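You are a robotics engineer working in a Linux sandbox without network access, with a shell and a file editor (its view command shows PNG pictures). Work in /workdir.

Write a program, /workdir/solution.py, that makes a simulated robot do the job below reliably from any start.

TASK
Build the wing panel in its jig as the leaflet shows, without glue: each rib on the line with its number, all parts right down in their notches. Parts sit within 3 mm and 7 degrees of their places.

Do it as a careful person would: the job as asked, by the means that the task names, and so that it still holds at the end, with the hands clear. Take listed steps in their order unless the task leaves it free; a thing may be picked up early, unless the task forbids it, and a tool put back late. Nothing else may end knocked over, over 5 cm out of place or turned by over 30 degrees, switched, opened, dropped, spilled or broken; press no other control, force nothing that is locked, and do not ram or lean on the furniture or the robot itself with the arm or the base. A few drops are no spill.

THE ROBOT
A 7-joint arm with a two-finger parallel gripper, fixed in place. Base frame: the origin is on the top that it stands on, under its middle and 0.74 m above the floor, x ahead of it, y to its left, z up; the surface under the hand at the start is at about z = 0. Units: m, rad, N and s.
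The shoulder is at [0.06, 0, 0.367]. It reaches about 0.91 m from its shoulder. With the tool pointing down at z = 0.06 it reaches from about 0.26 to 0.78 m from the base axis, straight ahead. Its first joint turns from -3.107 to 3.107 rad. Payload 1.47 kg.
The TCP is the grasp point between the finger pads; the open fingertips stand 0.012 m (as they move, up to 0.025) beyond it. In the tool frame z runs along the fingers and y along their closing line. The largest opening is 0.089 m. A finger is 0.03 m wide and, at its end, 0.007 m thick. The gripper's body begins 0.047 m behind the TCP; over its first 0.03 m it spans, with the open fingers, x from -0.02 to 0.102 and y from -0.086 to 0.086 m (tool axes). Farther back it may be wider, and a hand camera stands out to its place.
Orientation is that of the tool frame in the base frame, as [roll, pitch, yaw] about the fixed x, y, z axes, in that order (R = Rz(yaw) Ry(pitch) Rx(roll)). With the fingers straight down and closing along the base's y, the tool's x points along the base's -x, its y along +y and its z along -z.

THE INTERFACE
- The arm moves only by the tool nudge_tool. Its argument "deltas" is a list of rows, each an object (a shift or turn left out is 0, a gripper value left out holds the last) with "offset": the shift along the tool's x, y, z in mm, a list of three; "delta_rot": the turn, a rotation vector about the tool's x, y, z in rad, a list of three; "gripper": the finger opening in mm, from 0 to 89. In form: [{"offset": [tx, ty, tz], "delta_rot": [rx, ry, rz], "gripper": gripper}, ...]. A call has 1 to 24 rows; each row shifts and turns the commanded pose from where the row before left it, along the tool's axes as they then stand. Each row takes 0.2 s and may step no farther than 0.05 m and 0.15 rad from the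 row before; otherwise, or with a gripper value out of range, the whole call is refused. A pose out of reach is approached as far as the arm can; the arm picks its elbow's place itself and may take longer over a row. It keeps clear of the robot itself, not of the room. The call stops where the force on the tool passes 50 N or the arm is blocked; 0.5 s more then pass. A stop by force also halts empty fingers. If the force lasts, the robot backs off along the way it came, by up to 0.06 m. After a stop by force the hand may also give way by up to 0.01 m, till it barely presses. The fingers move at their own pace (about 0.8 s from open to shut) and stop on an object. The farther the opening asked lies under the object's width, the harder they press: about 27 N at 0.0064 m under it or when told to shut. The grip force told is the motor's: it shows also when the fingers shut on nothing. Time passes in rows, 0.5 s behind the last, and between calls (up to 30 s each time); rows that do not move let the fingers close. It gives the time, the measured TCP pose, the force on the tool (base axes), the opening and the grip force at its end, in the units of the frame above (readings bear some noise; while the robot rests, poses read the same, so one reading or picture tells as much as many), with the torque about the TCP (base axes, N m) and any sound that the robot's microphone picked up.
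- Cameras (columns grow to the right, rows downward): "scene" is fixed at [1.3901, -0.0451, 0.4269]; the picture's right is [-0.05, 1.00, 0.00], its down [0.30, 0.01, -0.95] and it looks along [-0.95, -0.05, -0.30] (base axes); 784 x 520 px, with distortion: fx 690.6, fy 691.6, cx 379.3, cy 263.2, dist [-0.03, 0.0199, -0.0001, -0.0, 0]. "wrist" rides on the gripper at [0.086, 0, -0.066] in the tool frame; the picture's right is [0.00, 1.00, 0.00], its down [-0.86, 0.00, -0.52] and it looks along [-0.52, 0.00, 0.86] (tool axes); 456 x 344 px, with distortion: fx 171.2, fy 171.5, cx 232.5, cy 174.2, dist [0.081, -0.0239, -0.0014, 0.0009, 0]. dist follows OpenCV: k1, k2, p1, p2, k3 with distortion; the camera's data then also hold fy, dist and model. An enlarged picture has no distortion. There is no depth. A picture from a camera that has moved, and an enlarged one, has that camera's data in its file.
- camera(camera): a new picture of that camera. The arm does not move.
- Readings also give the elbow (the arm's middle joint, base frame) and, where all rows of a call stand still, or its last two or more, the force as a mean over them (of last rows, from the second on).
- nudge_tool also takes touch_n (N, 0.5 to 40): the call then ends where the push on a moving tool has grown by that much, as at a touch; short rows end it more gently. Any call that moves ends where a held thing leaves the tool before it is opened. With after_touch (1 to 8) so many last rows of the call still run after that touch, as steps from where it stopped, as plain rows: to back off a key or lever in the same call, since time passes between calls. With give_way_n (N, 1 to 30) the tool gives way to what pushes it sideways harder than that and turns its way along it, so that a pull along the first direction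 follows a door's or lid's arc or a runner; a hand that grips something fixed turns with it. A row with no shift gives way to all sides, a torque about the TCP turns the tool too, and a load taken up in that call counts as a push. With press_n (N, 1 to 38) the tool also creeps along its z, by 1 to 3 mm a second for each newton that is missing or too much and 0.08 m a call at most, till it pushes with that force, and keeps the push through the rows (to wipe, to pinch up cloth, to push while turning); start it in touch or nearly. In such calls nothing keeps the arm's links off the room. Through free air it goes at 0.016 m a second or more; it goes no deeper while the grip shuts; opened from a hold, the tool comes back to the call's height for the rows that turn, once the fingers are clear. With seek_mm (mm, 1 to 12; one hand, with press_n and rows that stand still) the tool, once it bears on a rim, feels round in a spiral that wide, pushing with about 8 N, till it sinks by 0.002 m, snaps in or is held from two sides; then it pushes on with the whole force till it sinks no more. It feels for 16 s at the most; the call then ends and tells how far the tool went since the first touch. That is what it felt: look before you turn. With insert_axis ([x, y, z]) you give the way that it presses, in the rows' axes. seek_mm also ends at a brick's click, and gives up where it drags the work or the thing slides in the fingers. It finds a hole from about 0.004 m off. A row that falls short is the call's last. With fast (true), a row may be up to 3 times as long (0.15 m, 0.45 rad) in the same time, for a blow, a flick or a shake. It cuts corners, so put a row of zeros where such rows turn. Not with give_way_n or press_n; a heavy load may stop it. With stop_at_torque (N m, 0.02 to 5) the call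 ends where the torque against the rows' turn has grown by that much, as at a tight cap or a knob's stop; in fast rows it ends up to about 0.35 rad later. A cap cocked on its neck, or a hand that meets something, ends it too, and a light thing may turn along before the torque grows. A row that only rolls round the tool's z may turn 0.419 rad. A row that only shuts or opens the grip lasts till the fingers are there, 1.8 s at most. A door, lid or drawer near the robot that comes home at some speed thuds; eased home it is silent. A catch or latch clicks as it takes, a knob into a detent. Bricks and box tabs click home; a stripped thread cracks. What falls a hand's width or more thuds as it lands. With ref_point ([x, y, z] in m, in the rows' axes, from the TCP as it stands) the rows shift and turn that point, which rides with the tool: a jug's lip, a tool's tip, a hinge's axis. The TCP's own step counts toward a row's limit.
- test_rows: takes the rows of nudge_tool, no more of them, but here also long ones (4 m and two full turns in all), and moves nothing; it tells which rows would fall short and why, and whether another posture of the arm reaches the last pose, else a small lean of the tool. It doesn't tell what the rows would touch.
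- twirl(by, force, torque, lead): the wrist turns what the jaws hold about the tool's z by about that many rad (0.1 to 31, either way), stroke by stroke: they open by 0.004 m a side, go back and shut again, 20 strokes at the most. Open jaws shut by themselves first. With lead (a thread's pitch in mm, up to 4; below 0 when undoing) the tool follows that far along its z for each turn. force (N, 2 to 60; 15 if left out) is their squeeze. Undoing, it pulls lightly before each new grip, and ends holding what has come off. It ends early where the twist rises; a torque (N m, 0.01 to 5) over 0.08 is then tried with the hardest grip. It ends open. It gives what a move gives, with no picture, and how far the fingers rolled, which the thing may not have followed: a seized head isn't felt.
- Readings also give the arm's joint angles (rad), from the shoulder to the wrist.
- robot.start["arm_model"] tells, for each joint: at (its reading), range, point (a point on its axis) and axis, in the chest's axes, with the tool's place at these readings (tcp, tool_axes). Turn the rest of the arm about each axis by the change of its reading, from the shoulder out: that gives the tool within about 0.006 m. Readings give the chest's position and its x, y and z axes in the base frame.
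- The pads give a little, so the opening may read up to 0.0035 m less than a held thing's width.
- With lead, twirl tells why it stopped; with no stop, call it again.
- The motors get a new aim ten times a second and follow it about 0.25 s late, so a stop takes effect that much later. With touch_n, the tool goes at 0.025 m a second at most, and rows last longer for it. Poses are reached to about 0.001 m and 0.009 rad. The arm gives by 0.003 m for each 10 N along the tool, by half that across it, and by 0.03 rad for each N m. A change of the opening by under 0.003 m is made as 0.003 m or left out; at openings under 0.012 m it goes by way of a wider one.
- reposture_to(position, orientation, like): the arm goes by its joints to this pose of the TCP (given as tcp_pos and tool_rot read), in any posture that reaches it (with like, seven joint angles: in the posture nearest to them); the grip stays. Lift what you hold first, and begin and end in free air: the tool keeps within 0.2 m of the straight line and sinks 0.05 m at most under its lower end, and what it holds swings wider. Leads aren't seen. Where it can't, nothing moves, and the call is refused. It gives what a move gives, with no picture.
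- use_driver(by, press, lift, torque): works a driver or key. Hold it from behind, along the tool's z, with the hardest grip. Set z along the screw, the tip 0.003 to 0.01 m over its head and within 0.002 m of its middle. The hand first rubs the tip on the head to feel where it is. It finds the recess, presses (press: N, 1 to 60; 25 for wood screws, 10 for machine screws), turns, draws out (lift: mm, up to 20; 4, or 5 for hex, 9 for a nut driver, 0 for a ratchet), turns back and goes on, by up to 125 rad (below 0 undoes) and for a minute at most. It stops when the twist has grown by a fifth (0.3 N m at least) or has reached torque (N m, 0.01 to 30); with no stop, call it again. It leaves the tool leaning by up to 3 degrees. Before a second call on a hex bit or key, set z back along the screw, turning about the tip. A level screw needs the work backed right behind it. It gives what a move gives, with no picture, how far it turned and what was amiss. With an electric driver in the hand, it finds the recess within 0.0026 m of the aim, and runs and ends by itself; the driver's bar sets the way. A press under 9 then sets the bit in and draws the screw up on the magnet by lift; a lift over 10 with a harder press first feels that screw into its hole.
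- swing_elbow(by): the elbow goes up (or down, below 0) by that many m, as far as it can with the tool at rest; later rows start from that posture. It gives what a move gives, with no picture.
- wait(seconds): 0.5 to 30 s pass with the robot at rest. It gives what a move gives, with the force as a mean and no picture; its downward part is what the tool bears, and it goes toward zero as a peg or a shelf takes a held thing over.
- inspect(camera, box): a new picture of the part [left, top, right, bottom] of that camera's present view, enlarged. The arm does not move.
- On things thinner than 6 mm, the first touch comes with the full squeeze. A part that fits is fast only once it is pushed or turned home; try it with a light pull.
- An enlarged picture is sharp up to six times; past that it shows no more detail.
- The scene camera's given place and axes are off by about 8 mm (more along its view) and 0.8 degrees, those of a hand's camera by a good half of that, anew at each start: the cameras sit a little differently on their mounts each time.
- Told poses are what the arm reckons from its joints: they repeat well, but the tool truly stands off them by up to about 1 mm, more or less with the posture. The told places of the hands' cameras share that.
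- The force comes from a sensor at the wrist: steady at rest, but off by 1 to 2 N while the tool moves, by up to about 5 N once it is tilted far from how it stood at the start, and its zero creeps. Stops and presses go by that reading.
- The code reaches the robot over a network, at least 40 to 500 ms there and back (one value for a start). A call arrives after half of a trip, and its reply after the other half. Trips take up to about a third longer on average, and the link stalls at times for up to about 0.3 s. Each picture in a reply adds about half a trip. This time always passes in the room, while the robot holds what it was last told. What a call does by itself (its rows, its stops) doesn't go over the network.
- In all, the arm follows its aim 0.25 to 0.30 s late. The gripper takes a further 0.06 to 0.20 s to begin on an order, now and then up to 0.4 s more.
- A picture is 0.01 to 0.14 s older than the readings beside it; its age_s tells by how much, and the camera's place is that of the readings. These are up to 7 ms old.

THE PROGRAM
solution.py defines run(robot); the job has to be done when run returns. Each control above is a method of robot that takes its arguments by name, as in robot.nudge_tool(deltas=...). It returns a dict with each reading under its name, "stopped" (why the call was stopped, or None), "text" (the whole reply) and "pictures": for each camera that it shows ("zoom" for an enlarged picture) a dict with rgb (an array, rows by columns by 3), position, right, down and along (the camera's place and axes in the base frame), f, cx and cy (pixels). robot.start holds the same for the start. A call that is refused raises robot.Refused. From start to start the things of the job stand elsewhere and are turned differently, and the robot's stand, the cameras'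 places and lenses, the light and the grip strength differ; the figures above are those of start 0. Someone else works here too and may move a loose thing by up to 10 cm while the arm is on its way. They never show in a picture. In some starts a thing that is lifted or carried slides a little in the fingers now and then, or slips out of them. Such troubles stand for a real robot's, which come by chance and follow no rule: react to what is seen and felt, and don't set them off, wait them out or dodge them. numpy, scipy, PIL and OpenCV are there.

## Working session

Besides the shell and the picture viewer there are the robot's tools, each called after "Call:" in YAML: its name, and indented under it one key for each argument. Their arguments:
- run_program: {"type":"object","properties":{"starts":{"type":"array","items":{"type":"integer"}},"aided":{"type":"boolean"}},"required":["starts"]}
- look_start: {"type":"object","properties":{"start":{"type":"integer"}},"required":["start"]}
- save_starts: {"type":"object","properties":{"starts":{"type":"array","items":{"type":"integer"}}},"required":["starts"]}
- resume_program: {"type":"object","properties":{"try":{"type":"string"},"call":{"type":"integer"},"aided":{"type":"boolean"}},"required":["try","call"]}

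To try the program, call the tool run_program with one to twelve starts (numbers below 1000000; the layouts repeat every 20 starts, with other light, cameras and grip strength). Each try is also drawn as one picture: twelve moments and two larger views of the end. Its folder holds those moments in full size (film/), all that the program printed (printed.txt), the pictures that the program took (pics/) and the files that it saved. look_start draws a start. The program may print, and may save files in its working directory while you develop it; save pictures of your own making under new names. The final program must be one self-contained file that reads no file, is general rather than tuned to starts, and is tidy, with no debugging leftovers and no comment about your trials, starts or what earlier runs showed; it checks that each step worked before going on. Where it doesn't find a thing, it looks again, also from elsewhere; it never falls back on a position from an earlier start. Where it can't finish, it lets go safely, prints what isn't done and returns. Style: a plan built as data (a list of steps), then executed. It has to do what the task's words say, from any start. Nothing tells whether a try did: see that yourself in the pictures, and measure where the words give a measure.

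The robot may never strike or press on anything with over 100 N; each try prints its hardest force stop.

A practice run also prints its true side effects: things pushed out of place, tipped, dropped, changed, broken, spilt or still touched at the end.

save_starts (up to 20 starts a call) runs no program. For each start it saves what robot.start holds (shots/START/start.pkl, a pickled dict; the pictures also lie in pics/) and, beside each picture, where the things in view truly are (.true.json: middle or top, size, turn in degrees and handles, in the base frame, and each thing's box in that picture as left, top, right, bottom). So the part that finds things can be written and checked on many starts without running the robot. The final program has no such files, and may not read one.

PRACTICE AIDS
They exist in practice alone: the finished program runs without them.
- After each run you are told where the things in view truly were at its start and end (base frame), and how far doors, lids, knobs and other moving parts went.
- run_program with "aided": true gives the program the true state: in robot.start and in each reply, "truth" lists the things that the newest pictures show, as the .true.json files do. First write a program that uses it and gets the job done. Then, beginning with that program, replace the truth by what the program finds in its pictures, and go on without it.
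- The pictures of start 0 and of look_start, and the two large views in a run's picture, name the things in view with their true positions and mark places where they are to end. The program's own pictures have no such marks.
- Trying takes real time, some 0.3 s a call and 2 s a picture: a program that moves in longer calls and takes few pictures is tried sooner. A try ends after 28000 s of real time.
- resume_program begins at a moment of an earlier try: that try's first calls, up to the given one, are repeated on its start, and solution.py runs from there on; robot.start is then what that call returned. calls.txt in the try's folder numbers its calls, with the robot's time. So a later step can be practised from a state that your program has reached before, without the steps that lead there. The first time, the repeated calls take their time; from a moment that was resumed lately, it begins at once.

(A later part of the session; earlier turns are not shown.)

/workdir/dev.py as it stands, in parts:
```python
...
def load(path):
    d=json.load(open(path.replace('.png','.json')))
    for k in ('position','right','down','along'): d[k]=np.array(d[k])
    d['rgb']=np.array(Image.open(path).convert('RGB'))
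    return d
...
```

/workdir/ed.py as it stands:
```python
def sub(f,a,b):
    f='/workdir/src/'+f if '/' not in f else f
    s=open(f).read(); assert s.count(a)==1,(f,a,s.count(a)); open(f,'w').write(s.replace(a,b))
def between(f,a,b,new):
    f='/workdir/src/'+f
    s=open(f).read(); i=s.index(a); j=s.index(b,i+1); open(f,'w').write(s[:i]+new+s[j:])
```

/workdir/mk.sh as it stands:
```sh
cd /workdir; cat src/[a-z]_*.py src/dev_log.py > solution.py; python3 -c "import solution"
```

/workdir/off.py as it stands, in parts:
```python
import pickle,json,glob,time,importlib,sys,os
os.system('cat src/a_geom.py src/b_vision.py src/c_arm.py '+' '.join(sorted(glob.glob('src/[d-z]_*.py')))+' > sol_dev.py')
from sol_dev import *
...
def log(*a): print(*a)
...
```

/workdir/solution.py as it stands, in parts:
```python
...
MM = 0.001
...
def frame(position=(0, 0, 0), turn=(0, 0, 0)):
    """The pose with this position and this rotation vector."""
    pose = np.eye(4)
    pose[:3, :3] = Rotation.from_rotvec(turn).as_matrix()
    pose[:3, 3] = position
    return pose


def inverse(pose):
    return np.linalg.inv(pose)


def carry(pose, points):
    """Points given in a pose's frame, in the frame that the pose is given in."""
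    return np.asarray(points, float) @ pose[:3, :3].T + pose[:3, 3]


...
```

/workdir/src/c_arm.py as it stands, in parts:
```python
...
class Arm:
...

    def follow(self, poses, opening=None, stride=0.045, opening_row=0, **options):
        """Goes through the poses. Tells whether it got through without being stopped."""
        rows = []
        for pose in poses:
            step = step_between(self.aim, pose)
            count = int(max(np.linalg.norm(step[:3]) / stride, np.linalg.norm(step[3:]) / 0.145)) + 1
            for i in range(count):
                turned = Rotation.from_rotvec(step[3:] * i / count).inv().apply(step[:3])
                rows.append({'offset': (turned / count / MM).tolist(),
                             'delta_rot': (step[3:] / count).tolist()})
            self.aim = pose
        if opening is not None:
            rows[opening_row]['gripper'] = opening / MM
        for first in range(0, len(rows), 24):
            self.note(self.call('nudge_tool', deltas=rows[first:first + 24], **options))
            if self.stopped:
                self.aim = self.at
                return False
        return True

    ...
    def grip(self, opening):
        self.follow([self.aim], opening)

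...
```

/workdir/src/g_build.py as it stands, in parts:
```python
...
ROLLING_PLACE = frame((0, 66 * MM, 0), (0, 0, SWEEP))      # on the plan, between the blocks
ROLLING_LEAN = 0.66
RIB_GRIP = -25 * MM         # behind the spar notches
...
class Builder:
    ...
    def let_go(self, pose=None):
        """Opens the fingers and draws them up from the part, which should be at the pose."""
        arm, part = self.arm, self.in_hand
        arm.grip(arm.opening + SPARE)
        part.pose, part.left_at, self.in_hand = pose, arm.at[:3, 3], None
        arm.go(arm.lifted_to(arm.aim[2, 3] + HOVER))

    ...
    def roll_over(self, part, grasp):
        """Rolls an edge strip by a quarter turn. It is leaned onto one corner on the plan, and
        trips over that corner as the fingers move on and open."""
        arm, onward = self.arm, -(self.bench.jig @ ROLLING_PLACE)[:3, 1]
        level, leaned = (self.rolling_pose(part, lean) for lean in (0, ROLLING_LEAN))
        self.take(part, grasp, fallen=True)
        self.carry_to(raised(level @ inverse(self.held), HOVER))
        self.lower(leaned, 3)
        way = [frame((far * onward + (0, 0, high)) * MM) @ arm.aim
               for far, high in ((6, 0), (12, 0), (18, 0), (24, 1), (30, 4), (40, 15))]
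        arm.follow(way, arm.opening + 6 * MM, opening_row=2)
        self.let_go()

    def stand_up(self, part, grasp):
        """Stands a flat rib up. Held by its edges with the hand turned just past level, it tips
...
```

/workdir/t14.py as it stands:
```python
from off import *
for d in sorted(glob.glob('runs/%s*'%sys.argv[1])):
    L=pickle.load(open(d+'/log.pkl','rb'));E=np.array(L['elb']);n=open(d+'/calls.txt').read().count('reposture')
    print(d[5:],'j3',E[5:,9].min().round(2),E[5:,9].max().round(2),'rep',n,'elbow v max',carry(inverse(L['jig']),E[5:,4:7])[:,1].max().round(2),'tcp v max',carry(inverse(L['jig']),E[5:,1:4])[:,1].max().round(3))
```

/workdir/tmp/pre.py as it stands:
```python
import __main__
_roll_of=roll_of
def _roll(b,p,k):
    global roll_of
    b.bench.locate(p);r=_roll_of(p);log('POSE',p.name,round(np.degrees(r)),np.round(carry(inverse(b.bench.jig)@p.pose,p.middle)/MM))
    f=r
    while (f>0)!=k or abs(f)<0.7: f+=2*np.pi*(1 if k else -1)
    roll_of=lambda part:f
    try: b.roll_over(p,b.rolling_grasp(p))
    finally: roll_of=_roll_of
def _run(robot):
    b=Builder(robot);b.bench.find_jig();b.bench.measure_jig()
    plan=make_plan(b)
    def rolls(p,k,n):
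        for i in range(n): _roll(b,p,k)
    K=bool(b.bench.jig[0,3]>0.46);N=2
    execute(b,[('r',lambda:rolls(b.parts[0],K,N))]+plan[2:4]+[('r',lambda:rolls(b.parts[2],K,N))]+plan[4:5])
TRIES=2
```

```bash
cd /workdir && python3 - <<'E'
from ed import *
sub('g_build.py','ROLLING_LEAN = 0.66','ROLLING_LEAN = 0.52')
between('g_build.py','''        way = [frame((far''','''        self.let_go()

    def stand_up''','''        arm.grip(arm.opening + 3.2 * MM)
        arm.follow([frame((far * onward + (0, 0, high)) * MM) @ arm.aim
                    for far, high in ((2, 0), (22, 6), (30, 16))], stride=0.004)
''')
sub('g_build.py','''It is leaned onto one corner on the plan, and
        trips over that corner as the fingers move on and open."""''','''It is leaned onto one corner on the plan; the
        fingers open a little, and the upper one pushes it on over that corner."""''')
sub('c_arm.py','stride=0.045, opening_row=0, **options','stride=0.045, **options')
sub('c_arm.py',"rows[opening_row]['gripper']","rows[0]['gripper']")
from off import *
np.set_printoptions(suppress=True,linewidth=200)
L=pickle.load(open('runs/021_start2/log.pkl','rb'));jig=L['jig'];E=np.array(L['elb'])
i=E[:,9].argmin()
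for e in E[i-8:i+6]: print(int(e[0]),(carry(inverse(jig),e[1:4])/MM).round(),(carry(inverse(jig),e[4:7])/MM).round(),e[7:14].round(2),e[-1].round(1))
E
sh mk.sh; sed -i 's/N=2$/N=3/' tmp/pre.py; cat tmp/pre.py >> solution.py
```

```text
114 [-7. 12. 83.] [ 306. -109.  532.] [ 0.69  0.82 -0.94  2.17  0.19  0.9   0.54] 184.0
115 [ -1. -60. 207.] [334.  93. 649.] [ 1.87  0.03 -2.2   2.4   0.04  0.77 -1.15] 188.8
116 [ -0. -60. 208.] [332. 101. 649.] [ 2.75  0.03 -3.08  2.4   0.    0.76 -1.12] 192.3
117 [ -7.   0. 306.] [397.  91. 650.] [ 2.15  0.26 -2.66  2.3   0.14  1.07 -1.37] 194.2
119 [  0. -60. 208.] [334.  96. 649.] [ 2.12  0.03 -2.45  2.4   0.03  0.76 -1.13] 196.7
120 [ -0. -60. 208.] [331. 101. 649.] [ 2.75  0.02 -3.08  2.4   0.    0.77 -1.13] 200.5
121 [-18.  16. 148.] [295. 109. 642.] [ 2.32 -0.09 -2.84  2.48 -0.05  0.56 -1.27] 202.3
124 [  0. -59. 208.] [334.  98. 649.] [ 2.32  0.03 -2.65  2.4   0.02  0.76 -1.13] 204.8
125 [ -0. -60. 208.] [332. 101. 649.] [ 2.75  0.02 -3.08  2.4   0.    0.76 -1.12] 208.7
126 [ -3. 115. 148.] [317. 120. 647.] [ 2.31 -0.01 -3.08  2.58  0.    0.54 -1.55] 210.9
129 [-4. 43. 70.] [235. 133. 619.] [ 2.13 -0.31 -2.77  2.54 -0.35  0.33  0.6 ] 219.2
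131 [-5. 43. 47.] [212. 143. 604.] [ 2.11 -0.41 -2.78  2.51 -0.52  0.29  0.72] 220.6
132 [-3. 44. 32.] [200. 142. 596.] [ 2.15 -0.46 -2.83  2.5  -0.58  0.25  0.76] 222.6
133 [-3. 45. 31.] [199. 141. 596.] [ 2.15 -0.46 -2.84  2.5  -0.58  0.24  0.77] 223.5
```

Call:
run_program:
  starts: [7,2]

```text
start 7: the program ran to its end; ended at 651 s after 375 calls; force stops 0; side effects: none; picture: runs/022_start7/film.png
truly, at the start (base frame, m): leading edge middle [0.645, -0.037, 0.019], turned 136.0 degrees; trailing edge middle [0.569, -0.114, 0.018], turned 136.0 degrees; spruce spar middle [0.62, -0.063, 0.016], turned 136.0 degrees; spruce spar middle [0.594, -0.089, 0.016], turned 136.0 degrees; wing rib middle [0.682, -0.389, 0.019], turned 135.0 degrees; wing rib middle [0.257, 0.036, 0.019], turned 106.0 degrees; wing rib middle [0.71, -0.409, 0.019], turned 135.0 degrees; wing rib middle [0.64, -0.334, 0.019], turned 135.0 degrees; wing rib middle [0.247, 0.104, 0.019], turned 106.0 degrees; wing rib middle [0.668, -0.354, 0.019], turned 135.0 degrees; wing rib middle [0.281, 0.008, 0.019], turned 106.0 degrees; wing rib middle [0.265, 0.074, 0.019], turned 106.0 degrees; rib holder middle [0.267, 0.057, 0.007], turned 106.0 degrees; stick rest middle [0.607, -0.076, 0.006], turned 136.0 degrees
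truly, at the end (base frame, m): leading edge middle [0.511, -0.147, 0.019], turned 135.0 degrees; trailing edge middle [0.415, -0.244, 0.018], turned 127.0 degrees; spruce spar middle [0.62, -0.063, 0.016], turned 136.0 degrees; spruce spar middle [0.481, -0.177, 0.016], turned 135.0 degrees; wing rib middle [0.682, -0.389, 0.019], turned 135.0 degrees; wing rib middle [0.257, 0.036, 0.019], turned 106.0 degrees; wing rib middle [0.71, -0.409, 0.019], turned 135.0 degrees; wing rib middle [0.64, -0.334, 0.019], turned 135.0 degrees; wing rib middle [0.247, 0.104, 0.019], turned 106.0 degrees; wing rib middle [0.668, -0.354, 0.019], turned 135.0 degrees; wing rib middle [0.281, 0.008, 0.019], turned 106.0 degrees; wing rib middle [0.265, 0.074, 0.019], turned 106.0 degrees; leaflet middle [0.282, -0.371, 0.133], turned 139.0 degrees; rib holder middle [0.683, -0.364, 0.007], turned 135.0 degrees; stick rest middle [0.607, -0.076, 0.006], turned 136.0 degrees; glue bottle middle [0.439, -0.65, 0.088], turned 155.0 degrees
The wing panel is built.

start 2: the program ran to its end; ended at 675 s after 419 calls; force stops 0; side effects: none; picture: runs/022_start2/film.png
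truly, at the start (base frame, m): leading edge middle [0.536, -0.01, 0.019], turned 136.0 degrees; trailing edge middle [0.46, -0.087, 0.018], turned 136.0 degrees; spruce spar middle [0.511, -0.036, 0.016], turned 136.0 degrees; spruce spar middle [0.486, -0.061, 0.016], turned 136.0 degrees; wing rib middle [0.628, -0.37, 0.019], turned 137.0 degrees; wing rib middle [0.222, 0.007, 0.019], turned 128.0 degrees; wing rib middle [0.657, -0.389, 0.019], turned 137.0 degrees; wing rib middle [0.584, -0.318, 0.019], turned 137.0 degrees; wing rib middle [0.187, 0.066, 0.019], turned 128.0 degrees; wing rib middle [0.613, -0.337, 0.019], turned 137.0 degrees; wing rib middle [0.255, -0.01, 0.019], turned 128.0 degrees; wing rib middle [0.215, 0.045, 0.019], turned 128.0 degrees; leaflet middle [0.19, -0.407, 0.133], turned 137.0 degrees; masking tape middle [-0.078, -0.233, 0.013], turned -45.0 degrees
truly, at the end (base frame, m): leading edge middle [0.44, -0.146, 0.019], turned 135.0 degrees; trailing edge middle [0.344, -0.244, 0.018], turned 127.0 degrees; spruce spar middle [0.511, -0.036, 0.016], turned 136.0 degrees; spruce spar middle [0.41, -0.177, 0.016], turned 135.0 degrees; wing rib middle [0.628, -0.37, 0.019], turned 137.0 degrees; wing rib middle [0.222, 0.007, 0.019], turned 128.0 degrees; wing rib middle [0.657, -0.389, 0.019], turned 137.0 degrees; wing rib middle [0.584, -0.318, 0.019], turned 137.0 degrees; wing rib middle [0.187, 0.066, 0.019], turned 128.0 degrees; wing rib middle [0.613, -0.337, 0.019], turned 137.0 degrees; wing rib middle [0.255, -0.01, 0.019], turned 128.0 degrees; wing rib middle [0.215, 0.045, 0.019], turned 128.0 degrees; leaflet middle [0.19, -0.407, 0.133], turned 137.0 degrees; stick rest middle [0.498, -0.048, 0.006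], turned 136.0 degrees; rib holder middle [0.224, 0.03, 0.007], turned 128.0 degrees; rib holder middle [0.627, -0.346, 0.007], turned 137.0 degrees
The wing panel is built.
```

```bash
cd /workdir && for s in 7 2; do grep -E "POSE|roll|TROUB|Error" runs/022_start$s/log.txt | cut -c1-120; echo; done; python3 t14.py 022
```

```text
[80] POSE leading edge 0 [ -17. -214.    7.]
[113] POSE leading edge 0 [ 1. 67.  7.]
[142] POSE leading edge -1 [ 1. 64.  7.]
[171]   roll 0 [-1. 62.  7.]
[203]   roll 0 [ -18. -142.    4.]
[232] POSE trailing edge 1 [ -19. -106.    6.]
[264] POSE trailing edge 1 [ 0. 69.  6.]
[293] POSE trailing edge 0 [ 0. 71.  6.]
[322]   roll -89 [-1. 57.  7.]
[353]   roll 1 [-2. 58.  6.]

[64] POSE leading edge 0 [  28. -207.    7.]
[95] POSE leading edge 91 [-1. 57.  7.]
[126] POSE leading edge 168 [-1. 60.  7.]
[155]   roll 140 [ 2. 72.  7.]
[185]   roll 89 [-0. 61.  7.]
[217]   roll -1 [-0. 58.  7.]
[248]   roll 1 [  27. -135.    4.]
[271]   roll 1 [-3. -0.  7.]
[300] POSE trailing edge 0 [ 27. -99.   6.]
[333] POSE trailing edge 1 [ 1. 69.  6.]
[362] POSE trailing edge 1 [ 1. 69.  6.]
[393]   roll 1 [ 1. 71.  6.]

022_start2 j3 -2.19 0.39 rep 17 elbow v max 0.26 tcp v max 0.167
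022_start7 j3 -0.67 0.53 rep 11 elbow v max 0.26 tcp v max 0.167
```

```bash
cd /workdir && ls && wc -l src/*.py && cat mk.sh && cat src/a_geom.py src/c_arm.py
```

```text
body.py
cal0.py
cal1.py
cal2.py
dev.py
ed.py
lib0.py
mk.sh
mkdrop.sh
mkres.py
mont.py
off.py
pics
runs
shots
sol_dev.py
solution.py
src
start0
t.py
t1.py
t10.py
t11.py
t12.py
t13.py
t14.py
t2.py
t3.py
t4.py
t5.py
t6.py
t7.py
t8.py
t9.py
tmp
v.py
  252 src/a_geom.py
  259 src/b_vision.py
  162 src/c_arm.py
   28 src/d_cal.py
   32 src/dev_collect.py
   28 src/dev_drop.py
   47 src/dev_log.py
  114 src/e_find.py
  217 src/f_bench.py
  442 src/g_build.py
 1581 total
cd /workdir; cat src/[a-z]_*.py src/dev_log.py > solution.py; python3 -c "import solution"
"""Builds the wing panel in its jig.

Lengths are in metres, save the drawings of the jig and the parts, which are in
millimetres. Poses are 4 x 4 matrices. The jig's frame lies on the plan, in the
middle of the spar's line: x runs from rib 1 to rib 8, y toward the trailing
edge, z up. Every part has x along its length and z = 0 at its underside.
"""
import contextlib
import functools
import itertools

import cv2
import numpy as np
from scipy import ndimage
from scipy.spatial import ConvexHull
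from scipy.spatial.transform import Rotation

MM = 0.001


# ---------------------------------------------------------------- poses

def frame(position=(0, 0, 0), turn=(0, 0, 0)):
    """The pose with this position and this rotation vector."""
    pose = np.eye(4)
    pose[:3, :3] = Rotation.from_rotvec(turn).as_matrix()
    pose[:3, 3] = position
    return pose


def inverse(pose):
    return np.linalg.inv(pose)


def carry(pose, points):
    """Points given in a pose's frame, in the frame that the pose is given in."""
    return np.asarray(points, float) @ pose[:3, :3].T + pose[:3, 3]


def step_between(start, end):
    """Shift and rotation vector from one pose to another, in the first one's axes."""
    step = inverse(start) @ end
    return np.r_[step[:3, 3], Rotation.from_matrix(step[:3, :3]).as_rotvec()]


def stepped(pose, step):
    return pose @ frame(step[:3], step[3:])


def raised(pose, height):
    return frame((0, 0, height)) @ pose


def heading_of(pose):
    return np.arctan2(pose[1, 0], pose[0, 0])


def wrapped(angle):
    return (angle + np.pi) % (2 * np.pi) - np.pi


def unit(vectors):
    return vectors / np.maximum(np.linalg.norm(vectors, axis=-1, keepdims=True), 1e-12)


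def pointing_down(position, heading):
    """The tool's pose with the fingers straight down and its x along the heading."""
    return frame(position, (0, 0, heading)) @ frame(turn=(np.pi, 0, 0))


# ---------------------------------------------------------------- shapes

class Shape:
    """A union of convex solids, each given by its corners in millimetres."""

    def __init__(self, solids, colour=None):
        self.colour = colour
        self.solids = [np.asarray(corners, float) * MM for corners in solids]
        self.corners = np.vstack(self.solids)
        hulls = [ConvexHull(corners) for corners in self.solids]
        faces = [np.unique(hull.equations.round(7), axis=0) for hull in hulls]
        most = max(map(len, faces))
        self.planes = np.array([np.resize(planes, (most, 4)) for planes in faces])
        if colour:
            self.sample_edges(hulls)

    def sample_edges(self, hulls):
        """Points along the outer edges, with each one's direction and two face normals."""
        samples = []
        for hull in hulls:
            for i, neighbours in enumerate(hull.neighbors):
                for j in neighbours[neighbours > i]:
                    normals = hull.equations[[i, j], :3]
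                    if normals[0] @ normals[1] > 0.9999:
                        continue
                    a, b = hull.points[np.intersect1d(hull.simplices[i], hull.simplices[j])]
                    length = np.linalg.norm(b - a)
                    if length < 2.5 * MM:
                        continue
                    count = int(max(2.2 * np.sqrt(length / MM), length / (5 * MM)))
                    for share in (np.arange(count) + 1) / (count + 1):
                        samples.append((a + share * (b - a), (b - a) / length, *normals))
        samples = np.array(samples)
        exposed = np.ones(len(samples), bool)
        for own, other in ((2, 3), (3, 2)):
            normal = samples[:, own]
            inward = unit(normal * np.sum(normal * samples[:, other], 1, keepdims=True)
                          - samples[:, other])
            exposed &= ~self.holds(samples[:, 0] + (0.2 * inward + 0.05 * normal) * MM)
        samples = samples[exposed]
        self.points, self.tangents, self.normals = samples[:, 0], samples[:, 1], samples[:, 2:]

    def heights(self, points):
        """How far each point lies outside each face of each solid."""
        return np.einsum('ni,spi->nsp', points, self.planes[..., :3]) + self.planes[..., 3]

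    def holds(self, points, margin=0.0):
        return (self.heights(points).max(2) < margin).any(1)

    def cuts(self, starts, ends):
        """Which of the segments pass through the shape."""
        first, last = self.heights(starts), self.heights(ends)
        with np.errstate(divide='ignore', invalid='ignore'):
            share = first / (first - last)
        enter = np.where(last < first, share, 0).max(2)
        leave = np.where(last > first, share, 1).min(2)
        beside = ((first > 0) & (last > 0)).any(2)
        return ((enter < leave) & ~beside).any(1)


def box(xs, ys, zs):
    return list(itertools.product(xs, ys, zs))


# ---------------------------------------------------------------- the kit

RIB_LINES = (np.arange(8) - 3.5) * 42
HALF_SPAN = 161
LEADING_LINE = -42.5
TRAILING_LINE = 94.7
SWEEP = np.arctan(-0.1396)
TOP_SPAR_HEIGHT = 17
PLAN_HEIGHT = 12 * MM
TEETH = list(zip(np.r_[-HALF_SPAN, RIB_LINES + 2.45], np.r_[RIB_LINES - 2.45, HALF_SPAN]))


def tooth(span, ys, tops):
    """The wood between two notches of an edge strip; its upper corners are eased."""
    return [corner for y, top in zip(ys, tops) for x, ease in zip(span, (1.5, -1.5))
            for corner in ((x, y, 0), (x, y, top - 1.5), (x + ease, y, top))]


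def leading_edge():
    nose = [(-6.5, 0), (0.5, 0), (0.5, 14), (-2.5, 13), (-5.2, 11), (-6.5, 8)]
    body = [(x, y, z) for x in (-HALF_SPAN, HALF_SPAN) for y, z in nose]
    return Shape([body] + [tooth(span, (0.5, 6.5), (14, 14)) for span in TEETH], 'wood')


def trailing_edge():
    body = [(x, y, z) for x in (-HALF_SPAN, HALF_SPAN)
            for y, top in ((-0.5, 11), (6.5, 9.5)) for z in (0, top)]
    solids = [body] + [tooth(span, (-6.5, -0.5), (11, 11)) for span in TEETH]
    sweep_back = np.array([[1, 0, 0], [np.tan(SWEEP), 1, 0], [0, 0, 1]])
    to_own_axes = frame(turn=(0, 0, -SWEEP))[:3, :3] @ sweep_back
    return Shape([np.array(solid) @ to_own_axes.T for solid in solids], 'wood')


def spar():
    return Shape([box((-HALF_SPAN, HALF_SPAN), (-4, 4), (0, 8))], 'wood')


def rib(number):
    """x runs from the spar notches toward the nose."""
    tail = -78.2 - (7 - number) * 5.86
    front = [(4.4, 1.3), (5.7, 0), (40.1, 0), (41.4, 1.3), (41.4, 13.5), (32.3, 18.8),
             (19.7, 23.4), (5.9, 25), (4.4, 23.5)]
    web = [(-4.4, 8.2), (4.4, 8.2), (4.4, 17), (-4.4, 17)]
    rear = [(-4.4, 1.3), (-5.7, 0), (tail + 1.3, 0), (tail, 1.3), (tail, 11.2),
            (tail * 2 / 3, 18.2), (tail * 0.3, 23.5), (-5.9, 25), (-4.4, 23.5)]
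    return Shape([[(x, y, z) for x, z in outline for y in (-2, 2)]
                  for outline in (front, web, rear)], 'wood')


def jig_blocks():
    """The red blocks that hold the strips; the side toward the strip is eased."""
    def block(place, turn, half_length, width, height):
        section = [(0, 0), (width, 0), (width, height), (2, height), (0, height - 2)]
        corners = [(x, y, z) for x in (-half_length, half_length) for y, z in section]
        return carry(frame((*place, 0), (0, 0, turn)), corners)

    blocks = []
    for line, half, sweep in ((LEADING_LINE, 6.5, 0), (0, 4, 0), (TRAILING_LINE, 6.5, SWEEP)):
        for end in (-1, 1):
            for side in (-1, 1):
                place = (126 * end, line + 126 * end * np.tan(sweep) + side * (half + 0.45))
                blocks.append(block(place, sweep + (side < 0) * np.pi, 7, 6, 5))
            place = (161.5 * end, line + 165 * end * np.tan(sweep))
            blocks.append(block(place, -end * np.pi / 2, half, 7, 6))
    return Shape(blocks, 'red')


BLOCKS = jig_blocks()
LINES = Shape([box((x - 1, x + 1), (-36, TRAILING_LINE - 6.5 + x * np.tan(SWEEP)), (-0.02, 0))
               for x in RIB_LINES], 'blue')
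RIM = Shape([box(xs, ys, (-12, -0.1)) for xs, ys in (
    ((-185, 185), (-59, -52)), ((-185, 185), (127.5, 134)),
    ((-185, -178), (-59, 134)), ((178, 185), (-59, 134)))], 'wood')


def fingertip_depth(opening):
    """How far the fingertips stand beyond the TCP; they swing out as they close."""
    return np.sqrt(0.055 ** 2 - (opening / 2 - 0.009) ** 2) - 0.030


@functools.lru_cache(maxsize=32)
def hand(opening):
    """The gripper in the tool's frame."""
    pad, tip = opening / 2 / MM, fingertip_depth(opening) / MM
    solids = [box((-45, 45), (-65, 65), (-150, -47))]
    for side in (-1, 1):
        solids += [box((-15, 15), (side * pad, side * (pad + 7)), (tip - 13, tip)),
                   box((-15, 15), (side * pad, side * (pad + 14)), (tip - 50, tip - 13)),
                   [(x, side * y, z) for x in (-18, 18) for y, z in
                    ((pad, tip - 42), (pad + 22, tip - 42), (pad + 54, -42), (0, -50))]]
    return Shape(solids)


class Part:
    """A part of the kit: its shape, its seat in the jig, and where it was last seen."""

    def __init__(self, name, shape, seat):
        self.name, self.shape, self.seat = name, shape, seat
        self.low, self.high = shape.corners.min(0), shape.corners.max(0)
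        self.length = self.high[0] - self.low[0]
        self.middle = (self.low + self.high) / 2
        self.width = self.high[1] - self.low[1]
        self.is_rib, self.is_spar = 'rib' in name, 'spar' in name
        self.pose = None
        self.home = None            # its pose before it was first taken
        self.left_at = None         # where the hand last let go of it, or lost it
        self.done = False


def kit():
    """The parts, in the order in which the leaflet builds them."""
    spruce = spar()
    return [Part('leading edge', leading_edge(), frame((0, LEADING_LINE * MM, 0))),
            Part('lower spar', spruce, frame()),
            Part('trailing edge', trailing_edge(), frame((0, TRAILING_LINE * MM, 0), (0, 0, SWEEP))),
            *(Part(f'rib {i + 1}', rib(i + 1), frame((x * MM, 0, 0), (0, 0, -np.pi / 2)))
              for i, x in enumerate(RIB_LINES)),
            Part('top spar', spruce, frame((0, 0, TOP_SPAR_HEIGHT * MM)))]


# ---------------------------------------------------------------- the arm

SHOULDER = np.array([0.06, 0, 0.367])
WRIST_OFFSET = (0.247, 0.076)       # of the wrist from the TCP: along the tool and across it
STRETCH = (0.185, 0.642)            # the usable distances from the shoulder to the wrist
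GIVE = (0.15 * MM, 0.3 * MM)        # of the arm for each newton: across the tool and along it


class Trouble(Exception):
    """Something did not go as planned; the step may be tried again."""


def in_reach(pose):
    arm = pose[:3, 3] - SHOULDER
    along = arm @ pose[:3, 2]
    across = np.sqrt(max(arm @ arm - along ** 2, 0))
    return STRETCH[0] <= np.hypot(along - WRIST_OFFSET[0], across - WRIST_OFFSET[1]) <= STRETCH[1]


def bearing_of(position):
    return np.arctan2(position[1] - SHOULDER[1], position[0] - SHOULDER[0])


def leaned_into_reach(pose):
    """The pose, leaned toward or away from the robot as little as brings it into reach."""
    bearing = bearing_of(pose[:3, 3])
    axis = pose[:3, :3].T @ (np.sin(bearing), -np.cos(bearing), 0)
    for lean in sorted(np.arange(-60, 61) / 100, key=abs):
        if in_reach(pose @ frame(turn=axis * lean)):
            return pose @ frame(turn=axis * lean)
    return pose


def drawn_into_reach(pose):
    """The pose, shifted toward or away from the robot as little as brings it into easy reach."""
    bearing = bearing_of(pose[:3, 3])
    for shift in sorted(np.arange(-80, 81) / 200, key=abs):
        shifted = frame((shift * np.cos(bearing), shift * np.sin(bearing), 0)) @ pose
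        if in_reach(shifted) and np.linalg.norm((shifted[:3, 3] - SHOULDER)[:2]) > 0.26:
            return shifted
    return pose


def way_between(start, end):
    """Poses along a straight line; the hand turns the way round that its last joint allows."""
    ends = []
    for pose in (start, end):
        bearing = bearing_of(pose[:3, 3])
        heading = bearing + wrapped(heading_of(pose) - bearing)
        lean = step_between(pointing_down(pose[:3, 3], heading), pose)[3:]
        ends.append(np.r_[pose[:3, 3], heading, lean])
    change = ends[1] - ends[0]
    count = int(max(np.linalg.norm(change[:3]) / 0.04, np.linalg.norm(change[3:]) / 0.13)) + 1
    stops = (ends[0] + change * i / count for i in range(1, count))
    return [leaned_into_reach(pointing_down(stop[:3], stop[3]) @ frame(turn=stop[4:]))
            for stop in stops] + [end]


class Arm:
    """Moves the tool by poses, and takes pictures."""

    def __init__(self, robot):
        self.robot = robot
        self.note(robot.start)
        self.aim = self.at          # the pose that the next row starts from
        pictures = robot.start['pictures']
        self.wrist, self.scene = (Camera(name, pictures[name]) for name in ('wrist', 'scene'))
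        self.wrist_on_tool = inverse(self.at) @ told_pose(pictures['wrist'])

    def call(self, control, **arguments):
        try:
            return getattr(self.robot, control)(**arguments)
        except self.robot.Refused as refusal:
            self.aim = self.at
            raise Trouble(str(refusal)) from refusal

    def note(self, reply):
        self.at = frame(reply['tcp_pos'], Rotation.from_euler('xyz', reply['tool_rot']).as_rotvec())
        self.opening = reply['opening']
        self.force = np.array(reply['wrist_force'])
        self.joints = reply['joint angles']
        self.stopped = reply['stopped']

    def follow(self, poses, opening=None, stride=0.045, **options):
        """Goes through the poses. Tells whether it got through without being stopped."""
        rows = []
        for pose in poses:
            step = step_between(self.aim, pose)
            count = int(max(np.linalg.norm(step[:3]) / stride, np.linalg.norm(step[3:]) / 0.145)) + 1
            for i in range(count):
                turned = Rotation.from_rotvec(step[3:] * i / count).inv().apply(step[:3])
                rows.append({'offset': (turned / count / MM).tolist(),
                             'delta_rot': (step[3:] / count).tolist()})
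            self.aim = pose
        if opening is not None:
            rows[0]['gripper'] = opening / MM
        for first in range(0, len(rows), 24):
            self.note(self.call('nudge_tool', deltas=rows[first:first + 24], **options))
            if self.stopped:
                self.aim = self.at
                return False
        return True

    def go(self, *poses, opening=None):
        """Moves through free air, and makes sure that it has arrived."""
        for _ in range(3):
            stops = [self.aim, *poses]
            way = [pose for pair in zip(stops, stops[1:]) for pose in way_between(*pair)]
            if not self.follow(way, opening):
                raise Trouble(self.stopped)
            miss = step_between(self.at, self.aim)
            if np.linalg.norm(miss[:3]) < 2.5 * MM and np.linalg.norm(miss[3:]) < 0.02:
                return
            self.aim, poses = self.at, poses[-1:]
        raise Trouble('the arm did not get where it was sent')

    def lifted_to(self, height):
        """The present pose, or that above it at the height if that is higher."""
        return leaned_into_reach(raised(self.aim, max(height - self.aim[2, 3], 0)))

    def travel(self, pose, height, opening=None):
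        """Goes up to at least that height, across, and down to the pose."""
        height = max(height, pose[2, 3])
        self.go(self.lifted_to(height), leaned_into_reach(raised(pose, height - pose[2, 3])), pose,
                opening=opening)

    def grip(self, opening):
        self.follow([self.aim], opening)

    def press_down(self, pose, firm):
        """Goes straight down until it bears lightly at the pose, or with the firm force before
        that, and yields to what guides it sideways. Tells by how much it has stayed too high."""
        idle, self.aim = self.force, self.at
        self.follow([raised(pose, self.at[2, 3] - pose[2, 3] - 3 * MM), raised(pose, MM)],
                    stride=0.003, touch_n=min(firm, 8))
        for _ in range(15):
            push, gap = self.force - idle, self.at[2, 3] - pose[2, 3]
            log('  ease', np.round((self.at - pose)[:3, 3] / MM, 1), np.round(push, 1))
            if push[2] > (3 if gap < MM else firm) or gap < -2.5 * MM:
                break
            self.follow([frame((*(push[:2] * GIVE[0]), -2 * MM)) @ self.aim], stride=0.0021)
        self.follow([raised(self.aim, max(push[2] - 1, 0) * GIVE[1])])
        return gap

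    def raise_elbow(self, position, heading):
        """Goes to a pose in free air, in the plain posture with the elbow straight up."""
        bearing = bearing_of(position)
        like = [bearing, 0, 0, 2, 0, 1, wrapped(bearing - heading)]
        self.note(self.call('reposture_to', position=list(position), like=like,
                            orientation=[np.pi, 0, heading]))
        self.aim = self.at

    def shoot(self, camera, points=None):
        """A picture of the given points, enlarged as far as they allow."""
        part = [0, 0, *camera.lens['rgb'].shape[1::-1]]
        if points is not None:
            told = self.at @ self.wrist_on_tool if camera is self.wrist else told_pose(camera.lens)
            part = camera.box_round(told, points)
        picture = self.call('inspect', camera=camera.name, box=part)['pictures']['zoom']
        return Shot(camera, picture, self.at, self.opening)
```

```bash
cd /workdir && cat src/f_bench.py
```

```text
# ---------------------------------------------------------------- keeping track of things

LOOKING_HEIGHT = 0.16       # of the TCP
TIPPING_PLACE = np.array([0.45, 0.10, 0.28])    # where the hand has room to turn past level
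LEAFLET_LINE = 0.14         # beyond this y of the jig's frame the hand keeps high


def ends_of(part, pose):
    return carry(pose, [(x, *part.middle[1:]) for x in (part.low[0], part.high[0])])


def room_round(part, pose, margin=0.015):
    return carry(pose, box(*zip(part.low - margin, part.high + margin)))


def apart(part, pose, other):
    """How far the part's corners are, at the most, from where they are in another pose."""
    corners = part.shape.corners
    return np.linalg.norm(carry(pose, corners) - carry(other, corners), axis=1).max()


def bare_bench(shot, jig, part):
    """A grid of points on the bench's level, and how far the bare bench reaches round each.

    Bare bench has the colour that surrounds the jig, and is all of a piece with it.
    """
    level = shot.grid(0, 2 * MM)
    pixels = shot.project(level)[0]
    seen = shot.within(pixels, 2)
    rgb = cv2.GaussianBlur(shot.rgb, (0, 0), 1.2)
    hue = sample(rgb / (rgb.sum(-1, keepdims=True) + 1), pixels)
    x, y = np.moveaxis(carry(inverse(jig), level)[..., :2], -1, 0)
    outside = np.maximum(np.abs(x) - RIM.corners[:, 0].max(), RIM.corners[:, 1].min() - y)
    surround = seen & (outside > 4 * MM) & (outside < 24 * MM) & (y < 0.1)
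    if surround.sum() < 200:
        return level, np.zeros(seen.shape)
    bare = np.linalg.norm(hue - np.median(hue[surround], axis=0), axis=2) < 0.02
    itself = ndimage.binary_dilation(shot.mask(part.shape, part.pose), iterations=4)
    bare |= sample(itself.astype(np.float32), pixels) > 0.5
    pieces = ndimage.label(ndimage.median_filter(bare, 3) & seen)[0]
    bare = (pieces > 0) & np.isin(pieces, pieces[surround])
    return level, ndimage.distance_transform_edt(np.pad(bare, 1))[1:-1, 1:-1] * 2 * MM


def bare_spots(shot, jig, part):
    """Poses in easy reach where the bench has room for the part and for the fingers."""
    level, room = bare_bench(shot, jig, part)
    line = np.outer(np.linspace(-0.5, 0.5, 15) * part.length, (1, 0, 0))
    distance = np.linalg.norm((level - SHOULDER)[..., :2], axis=2)
    usable = (room > 0.04) & (distance > 0.27) & (distance < 0.68) & (level[..., 0] > 0.24)
    spots = []
    for middle in level[::5, ::5][usable[::5, ::5]]:
        for turn in (0.5, 0.35, 0.65, 0.2, 0.8):
            spot = frame(middle, (0, 0, bearing_of(middle) + turn * np.pi))
            cells = (carry(spot, line) - level[0, 0])[:, 1::-1].T / (2 * MM)
            if ndimage.map_coordinates(room, cells, order=0).min() > 0.03:
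                spots.append(spot)
    return spots


class Bench:
    """Finds the jig and the parts, and remembers where they are."""

    def __init__(self, arm, parts):
        self.arm, self.parts = arm, parts
        self.jig = None
        self.scene_usable = False

    def known(self, but=None):
        """The shapes and poses of the wooden things whose places are known."""
        return [(RIM, self.jig)] + [(part.shape, part.pose) for part in self.parts
                                    if part.pose is not None and part is not but]

    def seat_of(self, part):
        return self.jig @ part.seat

    def find_jig(self):
        arm = self.arm
        arm.go(arm.lifted_to(0.40))
        arm.raise_elbow((0.45, -0.08, 0.40), 0)
        for x, y in ((0.45, -0.15), (0.45, 0.15), (0.35, -0.35), (0.55, -0.3), (0.35, 0.35)):
            arm.go(drawn_into_reach(pointing_down((x, y, 0.38), 0)), opening=0)
            shot = arm.shoot(arm.wrist, box((x - 0.3, x + 0.23), (y - 0.3, y + 0.3), (0,)))
            self.jig = spot_jig(shot)
            if self.jig is not None:
                balance_white(shot, self.jig)
                return
        raise Trouble('the jig is nowhere to be seen')

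    def measure_jig(self):
        """Views the jig from several sides, for its pose and for the cameras' mounts."""
        arm, shots = self.arm, []
        board = carry(self.jig, np.array(box((-210, 210), (-85, 155), (0,))) * MM)
        for turn, distance, lean in ((0, 0.32, 0), (-1, 0.32, 0), (-1, 0.13, 0), (-0.5, 0.13, 0),
                                     (-0.5, 0.22, 0.4), (-0.5, 0.22, -0.4), (-0.5, 0.30, 0)):
            toward = pointing_down(carry(self.jig, (0, 0.02, 0)), heading_of(self.jig) + turn * np.pi)
            arm.go(drawn_into_reach(toward @ frame(turn=(lean, 0, 0)) @ frame((0, 0, -distance))))
            shots.append(arm.shoot(arm.wrist, board))
        jig, agreed = calibrate(shots, self.jig, [0.03, 0.03, MM, 0.001, 0.001, 0.05])
        if agreed < 0.6:
            raise Trouble('the views of the jig do not agree')
        self.jig = jig
        shot = arm.shoot(arm.scene, board)
        balance_white(shot, jig)
        self.scene_usable = calibrate([shot], jig, [1e-6] * 6)[1] > 0.6
        log('jig', np.round(step_between(np.eye(4), self.jig), 4), round(agreed, 2), self.scene_usable)

    def from_afar(self, points):
        """The scene camera's picture of the points, if it can be relied on."""
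        return [self.arm.shoot(self.arm.scene, points)] if self.scene_usable else []

    def straighten_arm(self):
        """Brings the elbow back up if it has wandered to one side."""
        arm = self.arm
        if abs(arm.joints[2]) > 0.3:
            place = (*carry(self.jig, (0, -0.06, 0))[:2], 0.22)
            heading = heading_of(self.jig) - np.pi / 2
            arm.travel(pointing_down(place, heading), 0.22)
            arm.raise_elbow(place, heading)

    def look_down(self, points, height=LOOKING_HEIGHT, aside=(0, 0, 0)):
        """Brings the hand camera over the points, with the hand turned away from the leaflet."""
        self.straighten_arm()
        arm, forward = self.arm, -self.jig[:3, 1]
        depth = np.ptp(points @ forward)
        height = max(height, depth / 0.95 - 0.04)
        eye = (points.min(0) + points.max(0)) / 2 + aside
        eye = eye + forward * max(depth / 2 - 0.2 * (height + 0.04), 0)
        tcp = eye - forward * arm.wrist_on_tool[0, 3]
        pose = pointing_down((*tcp[:2], height), np.arctan2(forward[1], forward[0]))
        arm.travel(drawn_into_reach(pose), LOOKING_HEIGHT)

    def close_ups(self, ends, half_width=0.03):
        """Pictures of a strip from one side and from straight above; a long one in two halves."""
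        along = unit((ends[1] - ends[0]) * (1, 1, 0))
        across = np.cross(along, (0, 0, 1))
        if abs(across @ self.jig[:3, 1]) > 0.7:
            across *= -np.sign(across @ self.jig[:3, 1])
        else:
            across *= np.sign(across @ (self.jig[:3, 3] - ends[0]))
        pieces = np.linspace(*ends, 3 if np.linalg.norm(ends[1] - ends[0]) > 0.2 else 2)
        around = [np.array([end + 0.018 * a * along + half_width * b * across
                            for end in piece for a in (-1, 1) for b in (-1, 1)])
                  for piece in zip(pieces, pieces[1:])]
        shots = []
        for aside in (0.1, 0):
            self.look_down(np.vstack(around), aside=aside * across)
            shots += [self.arm.shoot(self.arm.wrist, points) for points in around]
        return shots

    def accounted_for(self, ends):
        """Whether a strip of wood is just a side of a part whose place is known."""
        points = np.linspace(*ends, 9)
        return any(shape.holds(carry(inverse(pose), points), 12 * MM).mean() > 0.75
                   for shape, pose in self.known()[1:])

    def search_round(self, x, y, height):
        """Finds the parts that lie near a place in the jig's frame and are not known there."""
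        area = carry(self.jig, box((x - 0.24, x + 0.24), (y - 0.17, y + 0.17), (0,)))
        self.look_down(area, height)
        overview, shots = self.arm.shoot(self.arm.wrist, area), []
        for ends in strips(overview, self.known()):
            middle = carry(inverse(self.jig), ends.mean(0))
            loose = [part for part in self.parts if part.pose is None
                     or not (part.done or part.is_spar or still_there(overview, part))]
            options = list(guesses(overview, ends, one_of_each(loose)))
            if (options and abs(middle[0] - x) < 0.18 and middle[1] < LEAFLET_LINE
                    and wholly_seen(overview, ends) and not self.accounted_for(ends)):
                if not shots or not all(wholly_seen(shot, ends) for shot in shots):
                    shots = self.close_ups(ends)
                part, pose, agreed = best_match(shots, options, self.known())
                log('  identify', np.round(ends.mean(0), 3), part.name, round(agreed, 2))
                if agreed > 0.65:
                    part.pose = upright_if_square(part, pose)

    def search(self, part):
        """Looks over the bench until the part is found, and notes the others on the way."""
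        if part.left_at is not None:
            self.search_round(*carry(inverse(self.jig), part.left_at)[:2], 0.26)
        for shift, height in ((0, 0.30), (-0.12, 0.28), (0.1, 0.24)):
            if part.pose is not None:
                return
            for x, y in ((0, -0.09), (-0.28, -0.01), (0.28, -0.03)):
                if any(other.pose is None for other in self.parts):
                    self.search_round(x, y + shift, height)
        if part.pose is None:
            raise Trouble(f'the {part.name} is nowhere to be seen')

    def clear_spot(self, part):
        """A pose on the bare bench, in easy reach, with room for the part and the fingers."""
        spots = []
        for x, y in ((0.28, -0.14), (0, -0.2), (-0.25, -0.15)):
            area = carry(self.jig, box((x - 0.24, x + 0.24), (y - 0.17, y + 0.17), (0,)))
            self.look_down(area, 0.30)
            spots += bare_spots(self.arm.shoot(self.arm.wrist, area), self.jig, part)
            if spots:
                return min(spots, key=lambda spot: np.linalg.norm(spot[:2, 3] - TIPPING_PLACE[:2]))
        raise Trouble('there is no bare spot on the bench')

    def refit(self, part, shots):
        """Refines the part's pose in new shots; forgets the pose if they do not show the part."""
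        pose, edges = fit(shots, [part.shape], part.pose, LOOSE, (5, 3, 1.5, 1, 1), self.known(but=part))
        agreed = agreement([found for found in edges if found.shot.camera is self.arm.wrist])
        log('  refit', part.name, np.round([agreement([e]) for e in edges], 2), np.round(step_between(part.pose, pose) / MM, 1))
        part.pose = pose if agreed > 0.7 else None

    def locate(self, part):
        """Takes a fresh look at the part, wherever it has got to."""
        if part.pose is not None:
            shots = self.close_ups(ends_of(part, part.pose))
            if apart(part, part.pose, self.seat_of(part)) < 0.02:
                shots += self.from_afar(room_round(part, part.pose))
            self.refit(part, shots)
        if part.pose is None:
            self.search(part)
```

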